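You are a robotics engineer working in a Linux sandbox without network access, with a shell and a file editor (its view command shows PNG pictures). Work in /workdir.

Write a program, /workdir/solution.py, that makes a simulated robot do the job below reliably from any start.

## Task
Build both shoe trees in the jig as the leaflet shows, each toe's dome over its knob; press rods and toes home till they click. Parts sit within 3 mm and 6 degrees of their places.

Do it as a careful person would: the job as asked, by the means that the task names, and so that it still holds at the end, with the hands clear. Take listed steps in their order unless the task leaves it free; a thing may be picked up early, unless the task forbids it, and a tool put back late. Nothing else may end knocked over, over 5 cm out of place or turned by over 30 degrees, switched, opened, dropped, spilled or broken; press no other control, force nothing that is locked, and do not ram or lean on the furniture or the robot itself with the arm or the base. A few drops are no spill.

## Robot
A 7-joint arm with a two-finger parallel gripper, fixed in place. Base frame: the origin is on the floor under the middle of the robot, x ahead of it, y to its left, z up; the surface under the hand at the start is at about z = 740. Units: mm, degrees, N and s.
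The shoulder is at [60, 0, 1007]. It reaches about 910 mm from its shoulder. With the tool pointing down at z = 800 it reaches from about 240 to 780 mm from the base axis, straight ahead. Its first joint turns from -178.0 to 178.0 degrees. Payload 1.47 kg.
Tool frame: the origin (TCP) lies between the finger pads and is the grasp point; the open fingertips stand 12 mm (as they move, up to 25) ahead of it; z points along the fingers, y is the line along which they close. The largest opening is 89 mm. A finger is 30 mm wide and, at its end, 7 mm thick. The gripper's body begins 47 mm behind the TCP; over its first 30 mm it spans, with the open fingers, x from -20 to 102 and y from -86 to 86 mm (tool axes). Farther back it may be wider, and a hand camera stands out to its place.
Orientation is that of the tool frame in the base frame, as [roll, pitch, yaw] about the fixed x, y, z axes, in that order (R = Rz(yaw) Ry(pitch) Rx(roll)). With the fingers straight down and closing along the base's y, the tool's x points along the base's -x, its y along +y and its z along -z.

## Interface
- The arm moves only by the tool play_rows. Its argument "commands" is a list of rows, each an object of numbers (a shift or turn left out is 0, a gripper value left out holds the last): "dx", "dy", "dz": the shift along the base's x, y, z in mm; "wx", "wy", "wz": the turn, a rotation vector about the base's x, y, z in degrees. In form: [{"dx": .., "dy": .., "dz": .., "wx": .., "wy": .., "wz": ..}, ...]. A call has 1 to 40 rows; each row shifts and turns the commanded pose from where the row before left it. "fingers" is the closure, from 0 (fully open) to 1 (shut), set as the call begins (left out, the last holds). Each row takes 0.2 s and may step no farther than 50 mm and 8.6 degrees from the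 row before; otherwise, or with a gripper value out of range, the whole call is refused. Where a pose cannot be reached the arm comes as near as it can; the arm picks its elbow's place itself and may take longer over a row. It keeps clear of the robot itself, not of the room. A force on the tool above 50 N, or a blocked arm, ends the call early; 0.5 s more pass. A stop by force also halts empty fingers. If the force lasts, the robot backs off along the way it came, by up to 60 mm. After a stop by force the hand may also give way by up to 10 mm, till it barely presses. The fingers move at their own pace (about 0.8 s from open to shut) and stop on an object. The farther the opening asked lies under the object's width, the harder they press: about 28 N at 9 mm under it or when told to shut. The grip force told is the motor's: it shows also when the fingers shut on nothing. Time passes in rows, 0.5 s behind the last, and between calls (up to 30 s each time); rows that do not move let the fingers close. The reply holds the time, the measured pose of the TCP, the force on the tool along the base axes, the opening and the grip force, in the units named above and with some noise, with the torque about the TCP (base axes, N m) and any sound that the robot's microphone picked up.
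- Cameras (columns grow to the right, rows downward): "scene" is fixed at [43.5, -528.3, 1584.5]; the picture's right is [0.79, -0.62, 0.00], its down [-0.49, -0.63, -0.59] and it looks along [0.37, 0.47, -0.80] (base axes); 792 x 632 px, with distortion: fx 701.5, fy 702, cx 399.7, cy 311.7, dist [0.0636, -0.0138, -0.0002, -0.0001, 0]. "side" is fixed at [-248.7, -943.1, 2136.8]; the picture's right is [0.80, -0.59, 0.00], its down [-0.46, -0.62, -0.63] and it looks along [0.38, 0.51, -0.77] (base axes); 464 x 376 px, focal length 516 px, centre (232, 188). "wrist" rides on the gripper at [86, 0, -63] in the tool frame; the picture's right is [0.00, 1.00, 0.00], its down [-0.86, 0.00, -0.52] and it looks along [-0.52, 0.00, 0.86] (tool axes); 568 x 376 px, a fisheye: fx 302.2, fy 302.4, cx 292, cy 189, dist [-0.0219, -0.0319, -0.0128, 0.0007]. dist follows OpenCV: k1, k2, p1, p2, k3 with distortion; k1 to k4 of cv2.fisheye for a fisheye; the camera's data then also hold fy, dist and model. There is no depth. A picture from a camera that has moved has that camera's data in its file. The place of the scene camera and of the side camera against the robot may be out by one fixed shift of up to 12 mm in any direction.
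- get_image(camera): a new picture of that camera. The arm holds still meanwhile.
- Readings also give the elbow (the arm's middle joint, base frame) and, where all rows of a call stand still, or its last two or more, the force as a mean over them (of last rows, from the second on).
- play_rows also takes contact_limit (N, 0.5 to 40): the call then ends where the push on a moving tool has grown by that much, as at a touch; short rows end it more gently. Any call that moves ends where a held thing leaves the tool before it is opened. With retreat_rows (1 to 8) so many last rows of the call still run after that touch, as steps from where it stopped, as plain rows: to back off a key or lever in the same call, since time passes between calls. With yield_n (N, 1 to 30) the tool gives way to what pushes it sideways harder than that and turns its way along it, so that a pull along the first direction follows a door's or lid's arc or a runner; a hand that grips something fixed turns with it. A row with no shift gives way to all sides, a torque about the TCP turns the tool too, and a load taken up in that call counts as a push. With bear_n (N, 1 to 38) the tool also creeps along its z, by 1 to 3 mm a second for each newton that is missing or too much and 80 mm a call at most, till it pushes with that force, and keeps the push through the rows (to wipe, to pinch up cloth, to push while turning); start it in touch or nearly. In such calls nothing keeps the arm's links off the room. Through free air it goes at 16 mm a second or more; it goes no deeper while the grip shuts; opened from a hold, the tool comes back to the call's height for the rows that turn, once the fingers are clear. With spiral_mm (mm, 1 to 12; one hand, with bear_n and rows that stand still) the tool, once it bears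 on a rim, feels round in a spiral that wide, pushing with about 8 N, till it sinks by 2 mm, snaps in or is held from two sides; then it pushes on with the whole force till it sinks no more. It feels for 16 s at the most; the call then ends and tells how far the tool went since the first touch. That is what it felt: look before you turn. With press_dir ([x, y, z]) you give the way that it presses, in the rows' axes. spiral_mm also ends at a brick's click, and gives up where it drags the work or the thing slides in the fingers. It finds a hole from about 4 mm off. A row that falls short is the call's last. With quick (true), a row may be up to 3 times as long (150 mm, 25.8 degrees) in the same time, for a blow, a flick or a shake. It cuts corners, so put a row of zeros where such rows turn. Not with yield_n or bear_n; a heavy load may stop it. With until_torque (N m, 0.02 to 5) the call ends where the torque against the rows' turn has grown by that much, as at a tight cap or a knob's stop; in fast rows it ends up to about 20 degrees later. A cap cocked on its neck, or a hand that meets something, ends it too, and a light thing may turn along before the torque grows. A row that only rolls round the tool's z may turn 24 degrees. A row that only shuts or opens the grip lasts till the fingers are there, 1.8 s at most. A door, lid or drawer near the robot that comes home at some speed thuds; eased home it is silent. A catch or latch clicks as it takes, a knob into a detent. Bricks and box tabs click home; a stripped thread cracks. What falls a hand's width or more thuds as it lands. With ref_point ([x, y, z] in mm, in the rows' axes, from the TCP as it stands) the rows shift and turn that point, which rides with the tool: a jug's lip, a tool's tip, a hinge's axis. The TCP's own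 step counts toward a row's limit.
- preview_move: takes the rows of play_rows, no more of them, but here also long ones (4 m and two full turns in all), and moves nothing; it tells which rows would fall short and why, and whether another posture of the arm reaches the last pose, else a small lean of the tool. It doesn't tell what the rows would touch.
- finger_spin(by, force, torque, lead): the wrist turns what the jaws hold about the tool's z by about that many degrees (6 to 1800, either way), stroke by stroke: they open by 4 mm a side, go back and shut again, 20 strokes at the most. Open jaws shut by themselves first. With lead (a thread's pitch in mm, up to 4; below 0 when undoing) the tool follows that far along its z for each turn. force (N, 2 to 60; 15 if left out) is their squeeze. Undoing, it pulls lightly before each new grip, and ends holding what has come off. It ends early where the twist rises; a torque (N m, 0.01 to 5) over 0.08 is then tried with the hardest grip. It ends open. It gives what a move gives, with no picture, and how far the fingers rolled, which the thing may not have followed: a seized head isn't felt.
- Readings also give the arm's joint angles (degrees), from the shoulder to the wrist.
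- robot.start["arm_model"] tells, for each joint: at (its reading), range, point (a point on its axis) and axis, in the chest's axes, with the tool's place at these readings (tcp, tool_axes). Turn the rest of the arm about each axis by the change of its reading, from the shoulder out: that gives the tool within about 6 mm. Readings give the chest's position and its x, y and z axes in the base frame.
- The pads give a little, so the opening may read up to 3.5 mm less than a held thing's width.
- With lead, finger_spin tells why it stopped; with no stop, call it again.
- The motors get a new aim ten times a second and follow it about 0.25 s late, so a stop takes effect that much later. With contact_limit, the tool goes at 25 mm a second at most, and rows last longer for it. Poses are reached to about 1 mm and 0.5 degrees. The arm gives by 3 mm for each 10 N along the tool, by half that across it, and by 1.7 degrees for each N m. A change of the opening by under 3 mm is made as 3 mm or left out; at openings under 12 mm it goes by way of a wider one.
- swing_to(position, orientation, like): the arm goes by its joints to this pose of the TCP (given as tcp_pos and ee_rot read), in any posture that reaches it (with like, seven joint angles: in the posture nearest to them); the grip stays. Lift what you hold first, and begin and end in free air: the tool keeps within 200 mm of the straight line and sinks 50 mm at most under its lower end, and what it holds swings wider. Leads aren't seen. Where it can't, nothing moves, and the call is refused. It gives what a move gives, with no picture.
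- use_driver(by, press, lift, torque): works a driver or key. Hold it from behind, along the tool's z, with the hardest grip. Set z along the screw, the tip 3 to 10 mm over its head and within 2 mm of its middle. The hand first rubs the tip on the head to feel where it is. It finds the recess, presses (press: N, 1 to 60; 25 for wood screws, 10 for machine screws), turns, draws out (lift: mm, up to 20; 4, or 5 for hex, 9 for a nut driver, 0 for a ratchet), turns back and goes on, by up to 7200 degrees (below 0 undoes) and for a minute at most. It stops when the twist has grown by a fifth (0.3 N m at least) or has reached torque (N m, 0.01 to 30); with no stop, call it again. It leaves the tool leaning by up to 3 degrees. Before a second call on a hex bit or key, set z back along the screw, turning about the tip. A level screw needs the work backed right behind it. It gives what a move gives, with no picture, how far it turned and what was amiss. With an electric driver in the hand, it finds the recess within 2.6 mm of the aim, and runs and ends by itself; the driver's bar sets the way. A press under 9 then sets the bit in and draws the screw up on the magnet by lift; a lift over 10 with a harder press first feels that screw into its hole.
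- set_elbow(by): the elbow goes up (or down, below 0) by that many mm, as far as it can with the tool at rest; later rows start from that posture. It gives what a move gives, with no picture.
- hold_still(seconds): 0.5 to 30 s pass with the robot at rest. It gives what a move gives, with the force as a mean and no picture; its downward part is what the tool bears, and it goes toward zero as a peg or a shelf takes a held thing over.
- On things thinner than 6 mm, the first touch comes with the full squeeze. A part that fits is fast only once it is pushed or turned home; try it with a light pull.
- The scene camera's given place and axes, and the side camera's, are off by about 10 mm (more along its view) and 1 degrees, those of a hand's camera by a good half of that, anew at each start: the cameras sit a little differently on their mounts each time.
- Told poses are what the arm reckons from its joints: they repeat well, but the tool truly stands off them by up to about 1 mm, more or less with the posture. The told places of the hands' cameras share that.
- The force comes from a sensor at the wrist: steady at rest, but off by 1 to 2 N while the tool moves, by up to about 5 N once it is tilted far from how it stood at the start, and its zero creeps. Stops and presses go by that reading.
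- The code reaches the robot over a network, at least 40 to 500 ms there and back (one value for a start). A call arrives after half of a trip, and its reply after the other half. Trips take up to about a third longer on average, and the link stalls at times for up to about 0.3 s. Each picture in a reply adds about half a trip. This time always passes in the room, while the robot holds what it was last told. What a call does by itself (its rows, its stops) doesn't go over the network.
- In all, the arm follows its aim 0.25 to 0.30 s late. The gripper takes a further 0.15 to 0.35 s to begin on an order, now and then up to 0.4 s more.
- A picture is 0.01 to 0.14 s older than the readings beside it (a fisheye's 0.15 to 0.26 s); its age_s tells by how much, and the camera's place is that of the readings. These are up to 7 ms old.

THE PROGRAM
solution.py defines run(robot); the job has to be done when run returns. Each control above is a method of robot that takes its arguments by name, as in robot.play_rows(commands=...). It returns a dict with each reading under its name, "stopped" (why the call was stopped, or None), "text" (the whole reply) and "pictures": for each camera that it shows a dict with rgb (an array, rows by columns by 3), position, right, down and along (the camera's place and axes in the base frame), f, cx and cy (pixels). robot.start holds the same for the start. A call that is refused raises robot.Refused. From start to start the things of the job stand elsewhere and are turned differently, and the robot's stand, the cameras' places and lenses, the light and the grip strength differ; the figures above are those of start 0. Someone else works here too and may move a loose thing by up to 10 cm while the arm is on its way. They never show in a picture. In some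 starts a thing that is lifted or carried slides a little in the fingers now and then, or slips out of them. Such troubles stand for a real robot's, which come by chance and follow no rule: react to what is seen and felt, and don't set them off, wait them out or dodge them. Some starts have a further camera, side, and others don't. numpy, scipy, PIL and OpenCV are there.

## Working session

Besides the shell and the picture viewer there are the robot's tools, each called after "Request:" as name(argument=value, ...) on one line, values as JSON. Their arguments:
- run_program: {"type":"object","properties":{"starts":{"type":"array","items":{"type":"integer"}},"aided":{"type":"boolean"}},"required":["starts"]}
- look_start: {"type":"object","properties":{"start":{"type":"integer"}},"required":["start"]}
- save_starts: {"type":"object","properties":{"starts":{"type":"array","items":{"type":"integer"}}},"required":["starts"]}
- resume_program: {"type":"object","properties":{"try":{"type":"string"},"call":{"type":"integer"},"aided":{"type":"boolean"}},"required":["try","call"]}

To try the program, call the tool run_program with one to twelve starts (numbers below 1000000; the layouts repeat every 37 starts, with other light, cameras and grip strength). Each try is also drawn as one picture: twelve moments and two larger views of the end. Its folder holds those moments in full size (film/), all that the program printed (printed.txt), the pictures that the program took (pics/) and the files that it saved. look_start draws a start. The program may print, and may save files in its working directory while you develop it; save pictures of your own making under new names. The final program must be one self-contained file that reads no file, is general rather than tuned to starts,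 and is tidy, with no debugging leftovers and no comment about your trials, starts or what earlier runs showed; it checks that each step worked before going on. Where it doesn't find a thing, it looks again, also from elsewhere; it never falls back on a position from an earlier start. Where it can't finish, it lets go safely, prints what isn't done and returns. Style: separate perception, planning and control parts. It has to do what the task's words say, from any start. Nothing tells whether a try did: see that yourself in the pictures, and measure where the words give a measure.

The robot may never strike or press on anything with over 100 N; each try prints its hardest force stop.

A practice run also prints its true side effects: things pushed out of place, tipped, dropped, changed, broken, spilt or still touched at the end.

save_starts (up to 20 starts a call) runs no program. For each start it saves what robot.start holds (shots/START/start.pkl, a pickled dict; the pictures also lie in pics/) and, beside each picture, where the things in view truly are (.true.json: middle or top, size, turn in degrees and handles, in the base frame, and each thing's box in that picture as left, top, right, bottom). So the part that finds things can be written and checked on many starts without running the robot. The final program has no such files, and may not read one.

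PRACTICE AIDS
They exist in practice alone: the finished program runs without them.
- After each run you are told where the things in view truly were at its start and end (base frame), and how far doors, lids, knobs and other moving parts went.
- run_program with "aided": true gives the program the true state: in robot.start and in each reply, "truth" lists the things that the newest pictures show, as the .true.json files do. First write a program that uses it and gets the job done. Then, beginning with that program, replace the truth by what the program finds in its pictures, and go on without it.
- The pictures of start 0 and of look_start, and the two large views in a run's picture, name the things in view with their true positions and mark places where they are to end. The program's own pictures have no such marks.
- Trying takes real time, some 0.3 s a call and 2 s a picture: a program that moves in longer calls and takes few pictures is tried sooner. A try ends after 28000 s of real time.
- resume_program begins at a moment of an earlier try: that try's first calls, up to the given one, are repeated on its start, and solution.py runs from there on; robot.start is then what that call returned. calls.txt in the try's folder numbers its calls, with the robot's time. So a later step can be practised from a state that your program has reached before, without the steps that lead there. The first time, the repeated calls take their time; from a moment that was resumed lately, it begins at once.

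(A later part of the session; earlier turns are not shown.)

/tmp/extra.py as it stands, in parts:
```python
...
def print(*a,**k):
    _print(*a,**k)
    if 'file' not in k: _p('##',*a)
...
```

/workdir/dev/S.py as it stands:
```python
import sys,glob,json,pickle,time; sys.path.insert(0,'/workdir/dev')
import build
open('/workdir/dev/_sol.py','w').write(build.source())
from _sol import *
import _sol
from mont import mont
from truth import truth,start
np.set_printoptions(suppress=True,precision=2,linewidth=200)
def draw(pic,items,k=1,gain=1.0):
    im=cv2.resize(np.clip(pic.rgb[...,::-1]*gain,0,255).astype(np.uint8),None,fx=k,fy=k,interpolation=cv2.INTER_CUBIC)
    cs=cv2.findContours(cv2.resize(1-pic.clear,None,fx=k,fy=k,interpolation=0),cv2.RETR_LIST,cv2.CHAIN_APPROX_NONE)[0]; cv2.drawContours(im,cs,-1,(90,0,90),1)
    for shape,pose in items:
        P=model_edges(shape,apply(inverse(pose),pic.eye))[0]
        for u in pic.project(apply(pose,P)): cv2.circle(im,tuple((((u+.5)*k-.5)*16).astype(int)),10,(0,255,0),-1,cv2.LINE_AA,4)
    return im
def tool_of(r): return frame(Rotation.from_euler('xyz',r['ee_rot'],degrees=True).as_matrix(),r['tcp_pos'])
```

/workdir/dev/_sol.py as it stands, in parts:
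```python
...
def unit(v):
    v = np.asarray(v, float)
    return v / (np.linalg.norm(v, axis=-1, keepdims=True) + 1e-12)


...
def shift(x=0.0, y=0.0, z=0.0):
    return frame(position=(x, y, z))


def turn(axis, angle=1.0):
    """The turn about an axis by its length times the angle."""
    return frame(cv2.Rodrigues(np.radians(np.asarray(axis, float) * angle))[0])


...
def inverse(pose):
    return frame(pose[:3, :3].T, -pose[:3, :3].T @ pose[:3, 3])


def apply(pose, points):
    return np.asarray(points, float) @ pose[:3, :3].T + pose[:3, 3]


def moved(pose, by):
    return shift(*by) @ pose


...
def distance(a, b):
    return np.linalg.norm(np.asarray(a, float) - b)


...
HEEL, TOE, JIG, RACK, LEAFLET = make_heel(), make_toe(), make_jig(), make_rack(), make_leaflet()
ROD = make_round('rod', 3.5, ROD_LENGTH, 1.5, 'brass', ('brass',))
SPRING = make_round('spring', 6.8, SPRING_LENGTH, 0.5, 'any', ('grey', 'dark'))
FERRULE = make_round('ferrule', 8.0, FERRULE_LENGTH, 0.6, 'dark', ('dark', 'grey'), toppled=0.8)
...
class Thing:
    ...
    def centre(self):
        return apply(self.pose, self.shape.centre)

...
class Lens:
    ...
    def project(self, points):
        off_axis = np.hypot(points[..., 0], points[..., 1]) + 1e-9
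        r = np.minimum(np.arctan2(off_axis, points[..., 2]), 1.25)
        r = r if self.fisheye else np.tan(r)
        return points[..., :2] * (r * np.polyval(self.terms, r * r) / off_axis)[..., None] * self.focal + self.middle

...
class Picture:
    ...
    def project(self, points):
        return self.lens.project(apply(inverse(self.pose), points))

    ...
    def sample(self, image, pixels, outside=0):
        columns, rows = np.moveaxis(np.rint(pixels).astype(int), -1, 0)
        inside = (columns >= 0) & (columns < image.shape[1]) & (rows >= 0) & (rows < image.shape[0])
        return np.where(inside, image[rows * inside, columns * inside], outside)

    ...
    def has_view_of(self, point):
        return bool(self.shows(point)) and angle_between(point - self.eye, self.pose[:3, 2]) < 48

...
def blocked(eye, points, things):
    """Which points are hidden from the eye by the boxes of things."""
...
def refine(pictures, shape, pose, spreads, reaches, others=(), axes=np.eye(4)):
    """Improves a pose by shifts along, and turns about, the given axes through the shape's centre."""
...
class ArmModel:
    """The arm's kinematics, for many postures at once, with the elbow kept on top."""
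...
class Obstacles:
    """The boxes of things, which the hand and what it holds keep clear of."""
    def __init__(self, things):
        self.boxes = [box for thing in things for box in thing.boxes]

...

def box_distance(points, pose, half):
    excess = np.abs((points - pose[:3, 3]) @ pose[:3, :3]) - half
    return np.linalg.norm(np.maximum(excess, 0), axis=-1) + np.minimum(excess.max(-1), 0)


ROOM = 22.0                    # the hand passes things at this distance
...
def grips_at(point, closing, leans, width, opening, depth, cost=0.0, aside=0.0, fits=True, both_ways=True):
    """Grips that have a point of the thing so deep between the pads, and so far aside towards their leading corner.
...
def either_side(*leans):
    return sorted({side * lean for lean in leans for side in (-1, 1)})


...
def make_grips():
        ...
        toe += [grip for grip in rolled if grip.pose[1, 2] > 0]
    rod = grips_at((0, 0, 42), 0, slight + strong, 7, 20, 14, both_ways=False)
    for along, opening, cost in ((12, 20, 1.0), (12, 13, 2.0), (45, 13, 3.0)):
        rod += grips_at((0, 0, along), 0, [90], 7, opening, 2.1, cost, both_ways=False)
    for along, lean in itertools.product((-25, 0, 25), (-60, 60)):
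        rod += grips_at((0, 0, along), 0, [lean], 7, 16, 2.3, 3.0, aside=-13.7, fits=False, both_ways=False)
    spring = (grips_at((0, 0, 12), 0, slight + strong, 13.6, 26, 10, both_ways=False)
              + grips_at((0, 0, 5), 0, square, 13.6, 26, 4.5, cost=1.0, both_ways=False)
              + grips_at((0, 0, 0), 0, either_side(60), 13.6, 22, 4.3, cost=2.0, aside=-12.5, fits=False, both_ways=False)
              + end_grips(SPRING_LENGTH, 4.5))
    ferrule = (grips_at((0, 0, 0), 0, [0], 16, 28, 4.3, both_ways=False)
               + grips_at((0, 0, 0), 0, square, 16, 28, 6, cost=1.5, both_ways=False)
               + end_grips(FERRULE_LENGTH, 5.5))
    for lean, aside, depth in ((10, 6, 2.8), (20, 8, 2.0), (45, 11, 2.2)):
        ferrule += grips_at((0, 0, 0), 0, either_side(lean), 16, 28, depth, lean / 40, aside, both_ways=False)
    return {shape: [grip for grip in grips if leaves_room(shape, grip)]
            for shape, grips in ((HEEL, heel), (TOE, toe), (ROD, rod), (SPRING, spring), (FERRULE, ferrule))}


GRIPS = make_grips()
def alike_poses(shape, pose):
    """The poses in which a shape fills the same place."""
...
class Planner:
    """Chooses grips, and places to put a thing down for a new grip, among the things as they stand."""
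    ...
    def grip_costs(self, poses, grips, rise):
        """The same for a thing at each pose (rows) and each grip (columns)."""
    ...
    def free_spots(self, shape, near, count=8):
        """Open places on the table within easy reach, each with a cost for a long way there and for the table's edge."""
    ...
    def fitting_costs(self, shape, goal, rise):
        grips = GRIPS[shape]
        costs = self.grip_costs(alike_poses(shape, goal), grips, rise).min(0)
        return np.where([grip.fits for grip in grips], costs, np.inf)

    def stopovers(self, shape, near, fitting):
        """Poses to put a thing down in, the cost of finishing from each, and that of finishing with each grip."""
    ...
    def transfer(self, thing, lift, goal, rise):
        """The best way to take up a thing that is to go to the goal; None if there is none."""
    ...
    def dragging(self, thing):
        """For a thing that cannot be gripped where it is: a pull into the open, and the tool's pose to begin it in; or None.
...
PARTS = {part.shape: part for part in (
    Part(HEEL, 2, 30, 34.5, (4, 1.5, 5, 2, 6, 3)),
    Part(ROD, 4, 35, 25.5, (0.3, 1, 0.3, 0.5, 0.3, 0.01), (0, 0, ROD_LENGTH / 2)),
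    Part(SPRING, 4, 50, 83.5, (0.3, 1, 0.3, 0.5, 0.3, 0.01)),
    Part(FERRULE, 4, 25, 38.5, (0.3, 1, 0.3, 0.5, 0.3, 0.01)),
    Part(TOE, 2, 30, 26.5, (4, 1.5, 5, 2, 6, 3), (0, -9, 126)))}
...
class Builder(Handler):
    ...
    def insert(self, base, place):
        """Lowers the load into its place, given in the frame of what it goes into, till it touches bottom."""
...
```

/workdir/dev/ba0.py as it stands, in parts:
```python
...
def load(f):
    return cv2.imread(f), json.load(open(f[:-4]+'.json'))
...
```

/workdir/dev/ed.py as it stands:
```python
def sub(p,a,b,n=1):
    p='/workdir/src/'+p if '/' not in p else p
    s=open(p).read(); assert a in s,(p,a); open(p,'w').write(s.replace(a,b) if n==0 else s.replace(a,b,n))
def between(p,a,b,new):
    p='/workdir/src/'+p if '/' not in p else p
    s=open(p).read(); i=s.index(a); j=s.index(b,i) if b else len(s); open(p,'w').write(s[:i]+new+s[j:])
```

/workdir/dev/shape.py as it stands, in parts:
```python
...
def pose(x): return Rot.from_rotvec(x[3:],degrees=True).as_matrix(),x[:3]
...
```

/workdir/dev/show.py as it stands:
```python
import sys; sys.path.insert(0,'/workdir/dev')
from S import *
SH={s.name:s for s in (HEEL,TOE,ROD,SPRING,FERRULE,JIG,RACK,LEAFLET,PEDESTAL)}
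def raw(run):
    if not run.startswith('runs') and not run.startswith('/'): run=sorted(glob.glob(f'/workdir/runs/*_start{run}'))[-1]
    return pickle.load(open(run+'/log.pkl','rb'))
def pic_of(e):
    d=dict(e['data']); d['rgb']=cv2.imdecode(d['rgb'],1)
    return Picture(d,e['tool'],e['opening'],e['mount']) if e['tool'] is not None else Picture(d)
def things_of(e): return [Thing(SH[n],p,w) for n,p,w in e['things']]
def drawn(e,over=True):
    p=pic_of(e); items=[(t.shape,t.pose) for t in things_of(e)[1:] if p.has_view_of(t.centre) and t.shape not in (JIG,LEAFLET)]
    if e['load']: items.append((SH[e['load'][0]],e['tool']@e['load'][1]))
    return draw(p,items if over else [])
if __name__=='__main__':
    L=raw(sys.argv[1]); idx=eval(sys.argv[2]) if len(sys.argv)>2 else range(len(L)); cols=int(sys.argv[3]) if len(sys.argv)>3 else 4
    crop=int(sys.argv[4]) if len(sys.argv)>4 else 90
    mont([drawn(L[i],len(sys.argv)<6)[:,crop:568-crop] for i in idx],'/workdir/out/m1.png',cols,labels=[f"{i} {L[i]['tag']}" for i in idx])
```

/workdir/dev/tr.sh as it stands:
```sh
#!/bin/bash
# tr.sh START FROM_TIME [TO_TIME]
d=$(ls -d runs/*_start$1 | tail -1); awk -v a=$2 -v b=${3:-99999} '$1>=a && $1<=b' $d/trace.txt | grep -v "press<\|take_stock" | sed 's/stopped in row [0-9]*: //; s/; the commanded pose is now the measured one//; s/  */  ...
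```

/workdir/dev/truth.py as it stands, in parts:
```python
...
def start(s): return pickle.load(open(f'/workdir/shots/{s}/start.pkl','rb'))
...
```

```bash
cd /workdir && for s in 55 56 57 58; do echo "== $s"; grep -h "DROP\|LANDED\|STUCK\|END" runs/023_start$s/trace.txt | sed 's/  */ /g; s/LANDED/ ->/' | cut -c1-90 | tr '\n' ';' | sed 's/;\([0-9]* DROP\)/\n\1/g' | cut -c1-170; echo; done; grep -n "50 N\|above\|blocked" runs/023_start5?/trace.txt | sed 's/  */ /g' | cut -c1-250
```

```text
== 55
77 DROP heel [ 41.1 -6.2 106.4];115  -> heel [ 149.5 -121.1 34.5] tilt 0 found pics 14 23;115  -> heel [20. 84.6 23.4] tilt 83 found pics 14 23
220 DROP rod [-219.4 -120.2 175.3];253  -> rod [-252.3 -97.1 30.6] tilt 90 found pics 36 41
485 DROP spring [-171.7 -63.5 180.3];524  -> spring [-187.8 15.3 5.5] tilt 90 found pics 69 78
723 DROP ferrule [-243.6 61. 173.1]
840 DROP ferrule [ 41.5 101.5 166.9];1173 END cpu 64;

== 56
76 DROP heel [-63.7 8.2 99.2]
150 DROP rod [-136. 5.8 168.9];188  -> rod [-133.8 -71.2 3.4] tilt 90 found pics 24 33
356 DROP rod [ 88.6 0.9 206.7]
419 DROP spring [-214.9 36.7 193.6];450  -> spring [-194.6 -64.1 5.4] tilt 90 found pics 59 64
623 DROP spring [ 86.8 -0.1 203.7];673  -> spring [ 181.1 -245.5 5.7] tilt 90 NOT FOUND pics 82 91;1499 ## STUCK a spring could not be built in
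1526 DROP ferrule [-160.6 -26.5 180.9];1569  -> ferrule [-193.2 -27.4 6.3] tilt 90 found pics 233 242
1634 DROP ferrule [ -90.2 -161.7 137.9];1662  -> ferrule [-118.8 -170.8 5.5] tilt 180 found pics 250 255;1662  -> ferrule [-193.2 -27.4 6.3] tilt 90 found pics 250 255
1726 DROP ferrule [ -46.4 -125.5 144.8];1760  -> ferrule [-175.4 -187.9 6.6] tilt 90 found pics 263 268;1760  -> ferrule [-193.2 -27.4 6.3] tilt 90 found pics 263 268
1843 DROP toe [400.2 10.4 84.6];1872  -> toe [ 236.1 -121. 14.5] tilt 103 found pics 276 281;1872  -> toe [409.2 24.1 14.3] tilt 103 found pics 276 281;2049 END cpu 229;

== 57
76 DROP heel [-23. -71.4 106.7];115  -> heel [ -10. -194.6 19.1] tilt 78 found pics 14 23;115  -> heel [459. 10.8 33.9] tilt 0 found pics 14 23
874 DROP heel [-222.3 -41. 149.9];904  -> heel [-226. -34.2 22.6] tilt 83 found pics 122 127
1088 DROP rod [-28.5 -94.2 156.4];1113  -> rod [ -19.3 -165.3 2.9] tilt 90 found pics 149 154
1233 DROP rod [ 81.4 -40.4 191.6];1278  -> rod [ -2.4 -189.3 2.9] tilt 90 found pics 169 178
1592 DROP ferrule [-116.6 95.1 159.1]
1677 DROP ferrule [-16.6 -2.2 208.6];1749  -> ferrule [-16.8 -1.9 20.7] tilt 0 found pics 229 245;2559 ## STUCK a ferrule could not be built in;2579 END cpu 390;

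== 58
183 DROP rod [-274.9 -129.1 205.9];202  -> rod [-319.5 -171.4 22.6] tilt 112 found pics 29 33
448 DROP spring [-89.7 -23.7 201.2];489  -> spring [-106. -147.5 5.6] tilt 90 found pics 63 72
598 DROP spring [-30.2 -90. 133.9];630  -> spring [-102.5 -107.1 5.6] tilt 90 found pics 85 90
699 DROP ferrule [-88.7 79.5 193.2]
835 DROP ferrule [ 72. 101.9 177.9];870  -> ferrule [112.5 129. 6.3] tilt 90 found pics 120 129;1762 END cpu 121;

runs/023_start58/trace.txt:486:1374 drag<fetch [187.4 445.1 779. ] F [-1.4 0.7 0.8] w 0.0 stopped in row 14: the force on the tool passed its limit at 50 N (the readings are from after the stop); the commanded pose is now the measured one 
```

```bash
cd /workdir && W=140 dev/tr.sh 58 1290 1420 | grep -v "confirm<se\|confirm<is\|explain" | head -30; echo; W=140 dev/tr.sh 58 870 1130 | grep -v "confirm<se\|confirm<is\|confirm<stands" | tail -42
```

```text
1301 drag ferrule [227.2 394.2 747.6]
1309 #195 confirm<drag ferrule [ 0.2 -0. 0.1 -0. -0. 0.2 -0.4] 0.99 54
1312 set_opening<drag [230.9 390.2 874.7] F [-1.6 0.3 0.9] w 0.0 
1323 feel<drag [226.3 360.5 764.2] F [-1.7 0.4 1.1] w 0.0 TOUCH 
1351 drag ferrule [227.8 443.8 747.8]
1359 #202 confirm<drag ferrule [-0.1 0.1 -0. -0. 0. -0.7 -0.4] 1.0 54
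1361 set_opening<drag [231.7 439.1 875.2] F [-1.8 0.3 0.4] w 0.0 
1371 feel<drag [233.1 443.8 778.9] F [-1.6 0. 0.8] w 0.0 TOUCH 
1374 drag<fetch [187.4 445.1 779. ] F [-1.4 0.7 0.8] w 0.0 the force on the tool passed its limit at 50 N (the readings are from after the s
1393 ## Trouble with a ferrule: no fit grip was reached.
1396 drag ferrule [190.3 447.4 747.5]
1403 #209 confirm<drag ferrule [ 0. 0.3 0. -0. 0. -0. -0.4] 0.99 54
1405 set_opening<drag [195. 443.6 875.3] F [-1.7 0.4 1. ] w 0.0 
1414 feel<drag [191.3 465.8 768.2] F [-1.6 -0.6 0.7] w 0.0 TOUCH 

924 feel<take [431.6 234.2 772.4] F [-1.6 0.3 1.3] w 28.1 TOUCH 
925 #136 confirm<take ferrule [0. 0. 0. 0. 0. 0. 0.] 0.0 0
929 ## Trouble with a ferrule: it was not between the fingers.
938 explain ferrule [431.1 234.7 746. ] [-0. -0. 1.] 0.92
947 explain ferrule [430.9 234.8 745.9] [-0. -0. 1.] 0.96
947 explain ferrule [434.4 492.5 746. ] [ 0. -0. 1.] 0.33
947 explain ferrule [436.5 468.7 761.6] [-0. 0. 1.] 0.4
947 approach ferrule [430.9 234.8 745.9] cost 5.8 final True w 16 z [ 0.1 0.1 -1. ]
954 #141 confirm<approach ferrule [-0.4 0.1 -0. 0. -0. -0. -0.4] 1.0 33
961 #142 confirm<take ferrule [-0.3 -0. -0.1 -0. -0. -0.2 -0.2] 0.55 52
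964 ## Trouble with a ferrule: it was not between the fingers.
977 explain ferrule [431.2 234.9 746. ] [-0. -0. 1.] 0.92
986 explain ferrule [431. 235. 746.] [-0. -0. 1.] 0.96
986 explain ferrule [431.6 494. 748. ] [ 0. 1. -0.] 0.39
986 explain ferrule [433.9 466.8 763.6] [-0. 1. 0.] 0.4
986 approach ferrule [431. 235. 746.] cost 6.1 final True w 16 z [-0. -0. -1.]
993 #147 confirm<approach ferrule [-0.4 -0.5 -0. 0. 0. 0. -0.3] 0.99 33
1000 #148 confirm<take ferrule [-0.4 0.2 -0. 0. 0. 0. -0.2] 0.8 49
1002 set_opening<grip [430.2 234.6 766.3] F [-1. 0.2 1.3] w 15.1 
1004 truth-est(tool) [ 0.2 0.8 -0.1] tilt 0 0.0
1004 #149 inspect<take ferrule [ 0. 0.7 0.1 0. 0. -0. -0.2] 1.0 15
1004 #149 inspect<take ferrule [ 0. 0.7 0.1 0. 0. -0. -0.2] 1.0 15
1008 truth-est(tool) [-0.1 0.5 0.3] tilt 0 0.4
1008 #150 inspect<insert ferrule [-0. 0.1 0. 0. 0. 0. -0.3] 1.0 15
1008 #150 inspect<insert ferrule [-0. 0.1 0. 0. 0. 0. -0.3] 1.0 15
1008 #150 confirm<insert heel [-0.2 -0.3 -0. 0. -0. 1. -0.2] 0.8 74
1019 feel<insert [383.1 397.6 897.2] F [-1.1 0.2 1.6] w 15.1 TOUCH 
1019 inserted [ 0.2 -0.5 -0.5] w 15.1 tilt 0.4
1022 drag ferrule [255.7 342.1 747.7]
1032 #153 confirm<drag ferrule [-1.1 0.3 -0. -0. 0. -0.3 -0.4] 1.0 54
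1035 set_opening<drag [258.7 337.6 874.8] F [-0.6 -0.1 0.9] w 0.0 
1048 feel<drag [254.2 307.2 764.2] F [-1.4 0. 1.2] w 0.0 TOUCH 
1065 explain ferrule [256. 390.2 746. ] [ 0. -0. 1.] 0.78
1078 explain ferrule [255.4 390.4 747.6] [-0. 1. -0.] 0.96
1078 drag ferrule [255.4 390.4 747.6]
1086 #160 confirm<drag ferrule [ 0.1 -0. -0.1 -0. 0. -0.5 -0.4] 0.99 54
1088 set_opening<drag [258.5 386. 875.3] F [-1. 0.1 0.8] w 0.0 
1097 feel<drag [260.2 390.6 779.1] F [-1.3 0.2 1.4] w 0.0 TOUCH 
1108 explain ferrule [216.7 392.8 746. ] [ 0. -0. 1.] 0.77
1120 explain ferrule [216.2 393. 747.8] [-0. 1. 0.] 0.96
1120 drag ferrule [216.2 393. 747.8]
1129 #167 confirm<drag ferrule [-0.1 0.1 -0.1 -0. 0. 0.1 -0.4] 1.0 54
```

```bash
cd /workdir && python3 dev/show.py 56 "[82,85,86,87]" 4 90 && cp out/m1.png out/a.png && python3 dev/show.py 58 "[126,127,128,129]" 4 90 && python3 - <<'E'
import cv2,numpy as np
a,b=cv2.imread('/workdir/out/a.png'),cv2.imread('/workdir/out/m1.png'); cv2.imwrite('/workdir/out/m1.png',np.vstack([a,b]))
E
```

```text
(no output)
```

View /workdir/out/m1.png

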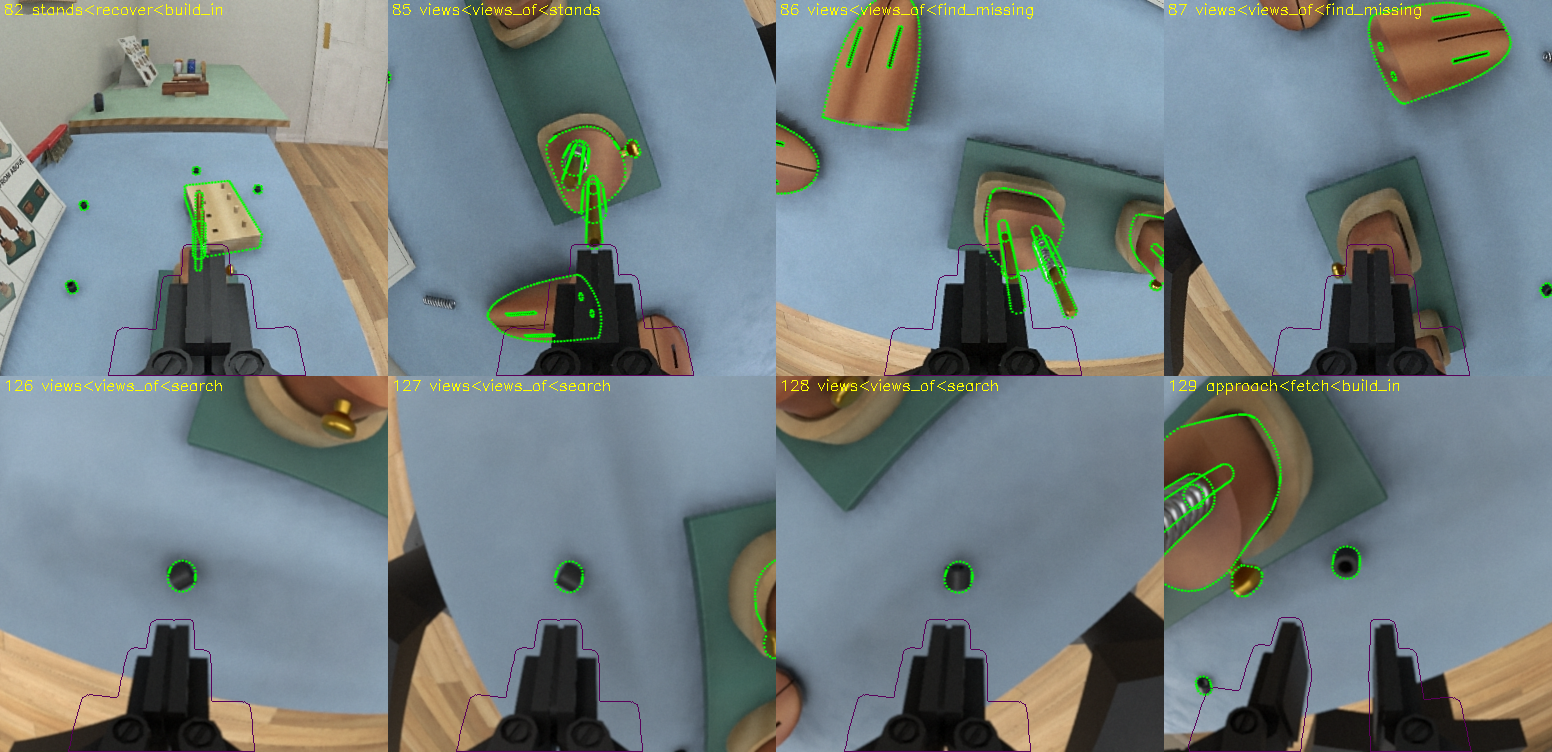

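```bash
cd /workdir && W=130 dev/tr.sh 57 100 900 | grep "approach \|drag \|put_down \|##\|explain.* 0\.[6-9]" | awk '{k=$2; if(k!=p || k!="explain") print; p=k}' | cut -c1-100 | head -40
```

```text
102 explain heel [536.5 517.1 765. ] [-0.7 -0.6 0.2] 0.97
115 approach heel [ 52.2 712.4 774.9] cost 0.8 final True w 54 z [-0.1 0.2 -1. ]
125 #23 confirm<approach heel [ 1.1 -0.1 0. -0. 0. 0.1 0. ] 0.99 157
156 drag heel [536.4 517.4 765.6]
163 #29 confirm<drag heel [ 0.2 0. -0.1 0.1 0.3 -0.2 0. ] 0.99 246
168 set_opening<drag [538.4 511.8 893.6] F [ 0. -0.2 0.1] w 0.0 
180 feel<drag [544.4 533.2 827.6] F [ 0.4 -0.1 1. ] w 0.0 TOUCH 
194 explain heel [499.6 475.9 765.7] [-1. -0.1 0.1] 0.96
209 drag heel [499.5 475.5 765.3]
221 #36 confirm<drag heel [-0. -0.1 -0.2 0.2 -0.4 -0.1 -0.1] 0.98 232
226 set_opening<drag [501.7 470.1 893.5] F [-0.2 0.1 0. ] w 0.0 
236 feel<drag [489.6 486.5 817.5] F [0. 0. 0.6] w 0.0 TOUCH 
248 explain heel [531.8 440.2 765.6] [-1. -0.1 0.1] 0.96
264 drag heel [531.6 439.9 764.8]
276 #43 confirm<drag heel [ 0.4 -0.2 -0.7 -0.3 -0.5 -0.1 0.1] 0.96 230
281 set_opening<drag [533.3 434. 892.3] F [-0.1 0.1 0.2] w 0.0 
291 feel<drag [538.9 426.6 818.2] F [0.4 0.1 0.6] w 0.0 TOUCH 
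303 explain heel [511.1 484. 765.1] [-1. -0.1 0.1] 0.97
316 drag heel [510.9 484.2 764.6]
329 #50 confirm<drag heel [ 0.3 0. 0.4 -0.3 -0. -0. -0. ] 0.98 233
334 set_opening<drag [512.6 478.6 891.6] F [0.2 0.3 0.4] w 0.0 
343 feel<drag [504.7 498. 817.9] F [ 0.2 -0.2 0.7] w 0.0 TOUCH 
355 explain heel [538.6 430.3 765.3] [-1. -0.1 0.1] 0.96
370 drag heel [538.8 430.4 765.3]
383 #57 confirm<drag heel [-0.4 -0.2 -0.7 -0.2 -0.5 -0. 0.1] 0.99 230
387 set_opening<drag [539.8 425.5 892. ] F [0.2 0. 0.5] w 0.0 
397 feel<drag [549.9 421.1 820.8] F [ 0.2 -0.1 1.2] w 0.0 TOUCH 
409 explain heel [498.8 461. 764.8] [-1. -0.1 0.1] 0.94
421 drag heel [498.7 461.1 764.7]
434 #64 confirm<drag heel [ 0.2 -0.1 0.2 -0.1 0.1 -0. 0.1] 0.98 214
439 set_opening<drag [499.8 455.4 892.2] F [0.1 0. 0.6] w 0.0 
448 feel<drag [509.8 451.2 820.7] F [ 0.5 -0.3 1.7] w 0.0 TOUCH 
459 explain heel [460.2 491. 765.4] [-1. -0.1 0.1] 0.94
471 drag heel [460.3 491. 765.1]
483 #71 confirm<drag heel [ 0. 0.1 0.7 -0.5 -0.4 0.2 -0.1] 0.97 216
488 set_opening<drag [463.1 485.3 893.1] F [0.2 0.2 0. ] w 0.0 
498 feel<drag [449.1 502.2 811.6] F [0. 0.2 1. ] w 0.0 TOUCH 
510 explain heel [490.6 429.3 765.8] [-1. -0.1 0.1] 0.92
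525 drag heel [490.6 429.2 765. ]
538 #78 confirm<drag heel [-0. 0.1 0.4 -0.2 0.2 -0. -0. ] 0.99 216
```

```bash
cd /workdir && python3 dev/show.py 57 "[20,21,22,23]" 4 90
```

```text
(no output)
```

View /workdir/out/m1.png

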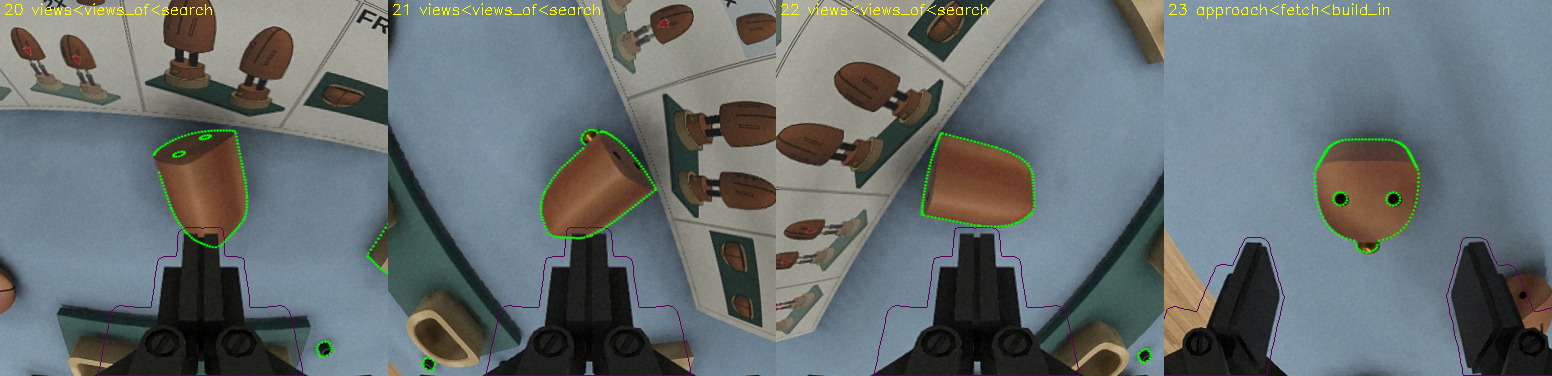

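```bash
cd /workdir && cat > /tmp/e.py <<'E'
import sys; sys.path.insert(0,'/workdir/dev')
from ed import *
sub('d_plan.py',"""              + grips_at((0, 0, 0), 0, either_side(60), 13.6, 22, 4.3, cost=2.0, aside=-12.5, fits=False, both_ways=False)
""","""              + grips_at((0, 0, 3), 0, either_side(60), 13.6, 22, 4.6, cost=1.5, aside=-12.2, both_ways=False)
              + grips_at((0, 0, 3), 0, either_side(45), 13.6, 22, 3.9, cost=2.0, aside=-11.1, both_ways=False)
""")
sub('d_plan.py',"((10, 6, 2.8), (20, 8, 2.0), (45, 11, 2.2)):\n        ferrule += grips_at((0, 0, 0), 0, either_side(lean), 16, 28, depth, lean / 40, aside, both_ways=False)",
"((10, 6, 2.8), (20, 8, 2.0), (45, 11, 2.2), (45, -10.3, 4.7), (60, -11.4, 5.5)):\n        ferrule += grips_at((0, 0, 0), 0, either_side(lean), 16, 28 - 4 * (aside < 0), depth, lean / 40, aside, both_ways=False)")
sub('d_plan.py','''def box_distance(points, pose, half):
    excess = np.abs((points - pose[:3, 3]) @ pose[:3, :3]) - half
''','''def box_distance(points, pose, half):
    """How far points lie outside a box; with only two half sizes, outside a cylinder."""
    local = np.abs((points - pose[:3, 3]) @ pose[:3, :3])
    excess = (local if len(half) == 3 else np.stack([np.hypot(local[..., 0], local[..., 1]), local[..., 2]], -1)) - half
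''')
sub('d_plan.py',"        self.boxes = [box for thing in things for box in thing.boxes]","        self.boxes = [(pose, half[thing.shape.round:]) for thing in things for pose, half in thing.boxes]")
E
python3 /tmp/e.py; cat > /tmp/m.py <<'E'
import sys; sys.path.insert(0,'/workdir/dev')
from show import *
from _sol import PARTS
st=pickle.load(open('shots/0/start.pkl','rb')); arm=ArmModel(st)
for run,i,shape in (('57',36,HEEL),('57',71,HEEL),('58',160,FERRULE),('56',95,SPRING)):
    L=raw(run); e=[e for e in L[i:] if e['tag'].endswith('drag')][0]; T=things_of(e); th=[t for t in T if t.shape is shape and t.where=='loose'][-1]
    P=Planner(arm,Obstacles([t for t in T if t is not th]),e['table'],[]); jig=[t for t in T if t.shape is JIG][0]
    H=[t for t in T if t.shape is HEEL and t.where=='built in']
    if shape is HEEL: goal=jig.pose@shift(75,0,85)
    else: goal=[g for h in H for x in (-14,14) for g in [h.pose@shift(x,0,22.5 if shape is SPRING else 51)] if not any(t.shape is shape and distance(t.centre,g[:3,3])<5 for t in T)][0]
    G=GRIPS[shape]; tk=P.grip_costs(alike_poses(shape,th.pose),G,30).min(0); fit=P.fitting_costs(shape,goal,PARTS[shape].entry+12); hold=P.stopovers(shape,th.centre,fit)
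    print(run,th.centre,th.pose[2,:3],'takes',[(G[k].width,G[k].pose[:3,2].round(1).tolist(),tk[k].round(1),hold[2][k].round(1)) for k in np.flatnonzero(np.isfinite(tk))][:5],'spots',[(s[:2].round().tolist(),round(c,1)) for s,c in P.free_spots(shape,th.centre)][:8])
    tr=P.transfer(th,30,goal,PARTS[shape].entry+12); print('  ->',tr and (tr.cost,tr.final), 'drag',(lambda d:d and (d.pull,d.raking))(P.dragging(th)), apply(inverse([t for t in T if t.shape is LEAFLET][0].pose@turn(X,-28)),th.centre))
E
python3 /tmp/m.py
```

```text
57 [499.54 475.53 765.32] [-0.98 -0.12  0.12] takes [(46.5, [1.0, -0.0, -0.3], np.float64(0.0), np.float64(inf)), (46.5, [1.0, -0.0, -0.0], np.float64(0.0), np.float64(inf)), (46.5, [1.0, -0.0, 0.3], np.float64(1.1), np.float64(inf))] spots [([685.0, 50.0], np.float64(2.5)), ([560.0, 175.0], np.float64(1.7)), ([610.0, 75.0], np.float64(3.6)), ([60.0, 675.0], np.float64(2.6)), ([510.0, 475.0], np.float64(0.1)), ([735.0, 0.0], np.float64(3.2)), ([460.0, 525.0], np.float64(0.3)), ([560.0, 425.0], np.float64(0.4))]
  -> None drag (array([ 35.33, -35.38,   0.  ]), False) [-58.44 102.66  25.3 ]
57 [460.3  491.01 765.13] [-0.98 -0.13  0.13] takes [(46.5, [1.0, 0.0, -0.0], np.float64(0.5), np.float64(inf)), (46.5, [1.0, 0.0, -0.3], np.float64(0.8), np.float64(inf)), (46.5, [1.0, -0.0, -0.3], np.float64(0.0), np.float64(inf)), (46.5, [1.0, -0.0, -0.0], np.float64(0.0), np.float64(inf)), (46.5, [1.0, -0.0, 0.3], np.float64(0.1), np.float64(inf))] spots [([685.0, 50.0], np.float64(2.7)), ([560.0, 175.0], np.float64(1.8)), ([60.0, 675.0], np.float64(2.4)), ([610.0, 75.0], np.float64(3.7)), ([485.0, 500.0], np.float64(0.1)), ([735.0, 0.0], np.float64(3.4)), ([435.0, 550.0], np.float64(0.3)), ([535.0, 450.0], np.float64(0.4))]
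  -> None drag (array([-22.22,  44.79,   0.  ]), False) [-21.21 122.47  25.08]
58 [255.36 390.44 747.63] [-0.  1. -0.] takes [(16, [0.0, -1.0, -0.0], np.float64(0.0), np.float64(5.6)), (16, [0.0, 1.0, -0.0], np.float64(0.0), np.float64(5.6)), (12.0, [-1.0, -0.0, -0.0], np.float64(0.0), np.float64(9.5)), (12.0, [-1.0, -0.0, -0.0], np.float64(0.0), np.float64(9.5)), (12.0, [-1.0, -0.0, -0.0], np.float64(0.0), np.float64(9.5))] spots [([285.0, 600.0], np.float64(1.1)), ([560.0, 125.0], np.float64(3.7)), ([235.0, 675.0], np.float64(1.4)), ([285.0, 525.0], np.float64(0.7)), ([735.0, 0.0], np.float64(3.4)), ([585.0, 200.0], np.float64(1.9)), ([610.0, 75.0], np.float64(4.1)), ([660.0, 0.0], np.float64(5.8))]
  -> (np.float64(6.723094786236958), np.True_) drag (array([-49.99,   0.87,   0.  ]), np.False_) [109.47 350.     6.88]
56 [208.2  643.41 746.81] [ 0.  1. -0.] takes [] spots [([260.0, 475.0], np.float64(1.1)), ([-15.0, 675.0], np.float64(4.0)), ([485.0, 500.0], np.float64(1.6)), ([60.0, 700.0], np.float64(0.9)), ([660.0, 275.0], np.float64(2.9)), ([535.0, 450.0], np.float64(1.9)), ([260.0, 650.0], np.float64(0.3)), ([710.0, 225.0], np.float64(3.3))]
  -> None drag None [446.07 190.76   6.33]
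```

```bash
cd /workdir && W=100 dev/tr.sh 56 640 800 | grep "explain\|##\|drag \|approach " | head -24; python3 dev/show.py 56 "[88,89,90,91]" 4 90
```

```text
656 explain spring [209.6 638. 746.8] [-0. 1. -0.] 0.51
656 explain spring [469.3 654.9 746.8] [-0. 1. -0.] 0.81
656 explain spring [397. 428.1 762.6] [-0. 1. -0.] 0.31
673 explain spring [470.7 654.4 746.7] [0. 1. 0.] 0.42
673 explain spring [469.5 653.8 729. ] [0.1 1. 0.1] 0.38
673 explain spring [468.8 654.7 746.7] [0. 1. 0.] 0.42
673 explain spring [399.7 623.2 746.8] [ 0. 1. -0.] 0.36
673 explain spring [207.7 643.1 746.8] [ 0. 1. -0.] 0.55
673 explain spring [204. 649.4 746.8] [-0. 1. -0.] 0.55
673 drag spring [204. 649.4 746.8]
685 #92 confirm<drag spring [-3.4 -1.6 0. 0. 0. 1.8 -0. ] 0.51 55
685 #92 confirm<drag spring [-3.5 -8.6 -0. 0. 0. -5.9 -0. ] 0.58 40
685 ## Trouble with a spring: it is not where it was.
697 explain spring [203.1 645. 746.8] [ 0. 1. -0.] 0.52
697 explain spring [319.6 616.7 746.8] [0. 1. 0.] 0.37
697 explain spring [470.3 653.3 746.8] [-0. 1. -0.] 0.63
697 explain spring [470. 653.2 746.8] [-0. 1. -0.] 0.67
715 explain spring [471.7 655.5 746.8] [ 0. 1. -0.] 0.44
715 explain spring [470.7 655.3 746.7] [-0. 1. -0.] 0.48
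715 explain spring [470.6 655.2 746.7] [-0. 1. -0.] 0.49
715 explain spring [396.6 616.9 740.7] [0. 1. 0.1] 0.36
715 explain spring [209.1 641.8 746.8] [-0. 1. -0.] 0.58
715 explain spring [204.2 649.7 746.8] [-0. 1. 0.] 0.63
715 explain spring [203.1 645. 746.8] [ 0. 1. -0.] 0.52
```

View /workdir/out/m1.png

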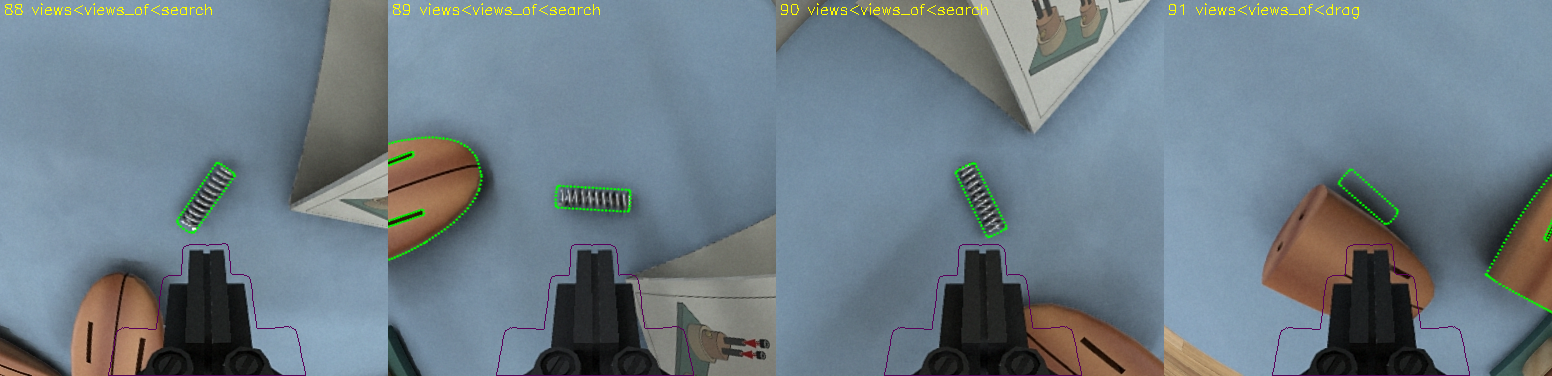

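```bash
cd /workdir && cat > /tmp/m.py <<'E'
import sys,re; sys.path.insert(0,'/workdir/dev')
from show import *
def truths(e): tr=e['truth']; return tr['things'] if isinstance(tr,dict) else tr or []
def coil(p,pose,others=()):
    side=unit(np.cross(pose[:3,2],pose[:3,3]-p.eye)); pts=pose[:3,3]+np.arange(-18,18,.4)[None,:,None]*pose[:3,2]+np.array([-4.5,-2,0,2,4.5])[:,None,None]*side
    u=p.project(pts).astype(np.float32); L=np.log(cv2.remap(p.rgb,u,None,cv2.INTER_LINEAR).mean(2)+20)
    hp=np.abs(gaussian_filter1d(L,1,axis=1)-gaussian_filter1d(L,5,axis=1)); ok=(p.sample(p.clear,u)>0)&~blocked(p.eye,pts.reshape(-1,3),others).reshape(hp.shape)
    return np.percentile(hp[ok],60) if ok.sum()>40 else np.nan
res={}
for run in sorted(glob.glob('runs/02[03]_*')+glob.glob('runs/022_start5[23]')):
    L=raw(run)
    for i,e in enumerate(L):
        if e['tool'] is None or (len(L)>300 and i%3): continue
        T=things_of(e); S=[t for t in truths(e) if 'coil' in t['name']]; p=None
        C=[t for t in T if t.shape is SPRING]
        if e['load'] and e['load'][0]=='spring': C=[Thing(SPRING,e['tool']@e['load'][1],'held')]
        if e['tag'].startswith('stands') and T[-1].shape is ROD: C=[Thing(SPRING,moved(T[-1].pose,-6.5*Z),'bare')]
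        for th in C:
            p=p or pic_of(e); d=distance(p.eye,th.centre)
            if not p.has_view_of(th.centre): continue
            err=min([distance(t['centre'],th.centre) for t in S]+[99])
            if 2.5<err<20: continue
            kind=th.where if th.where!='loose' else 'lying' if abs(th.pose[2,2])<.7 else 'upright'
            if err>=20 and kind not in('bare','lying','upright'): continue
            O=[t for t in T if t is not th and not (t.shape is ROD and distance(t.centre[:2],th.centre[:2])<4) and t.shape is not RACK]
            sup=refine([p],SPRING,th.pose,(1,1,.5,.3,.3,.5),(4,2),O)[1].support
            res.setdefault((kind,bool(err<20),int(np.digitize(d,(150,260,400)))),[]).append((coil(p,th.pose,O),sup))
for k,v in sorted(res.items()):
    v=np.array(v); print(k,len(v),(np.nanpercentile(v[:,0],[0,5,50,95,100])*1000).round(),np.percentile(v[:,1],[0,5,50,95]))
E
python3 /tmp/m.py 2>&1 | grep -v Warn
```

```text
  return _nanquantile_unchecked(
('bare', False, 1) 46 [ 2.  3.  6. 10. 12.] [0.02 0.04 0.17 0.5 ]
('built in', True, 0) 41 [ 16.  19.  93. 214. 240.] [0.   0.36 0.87 0.99]
('built in', True, 1) 508 [  2.  11.  31. 142. 247.] [0.   0.64 0.84 1.  ]
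('built in', True, 2) 525 [  3.   8.  30. 133. 268.] [0.   0.   0.83 1.  ]
('built in', True, 3) 193 [ 4. 10. 33. 58. 70.] [0.   0.04 0.86 1.  ]
('held', True, 0) 94 [ 94. 109. 156. 220. 238.] [0.48 0.58 0.79 0.97]
('lying', False, 1) 25 [ 8.  8. 10. 11. 11.] [0.   0.   0.36 0.54]
('lying', False, 2) 1 [nan nan nan nan nan] [0.68 0.68 0.68 0.68]
('lying', True, 1) 48 [ 94. 138. 220. 291. 313.] [0.27 0.34 0.56 0.86]
('lying', True, 2) 16 [ 14.  16.  60. 156. 163.] [0.49 0.56 0.85 0.98]
('lying', True, 3) 9 [13. 14. 24. 44. 46.] [0.   0.   0.72 0.9 ]
('racked', True, 0) 112 [  2.  25.  78. 170. 197.] [0.32 0.61 0.78 0.93]
('racked', True, 1) 601 [  1.  12.  46. 141. 201.] [0.   0.65 0.85 0.95]
('racked', True, 2) 298 [ 10.  15.  47. 104. 172.] [0.   0.68 0.83 0.94]
('racked', True, 3) 58 [  2.   5.  43.  70. 118.] [0.   0.   0.84 0.99]
```

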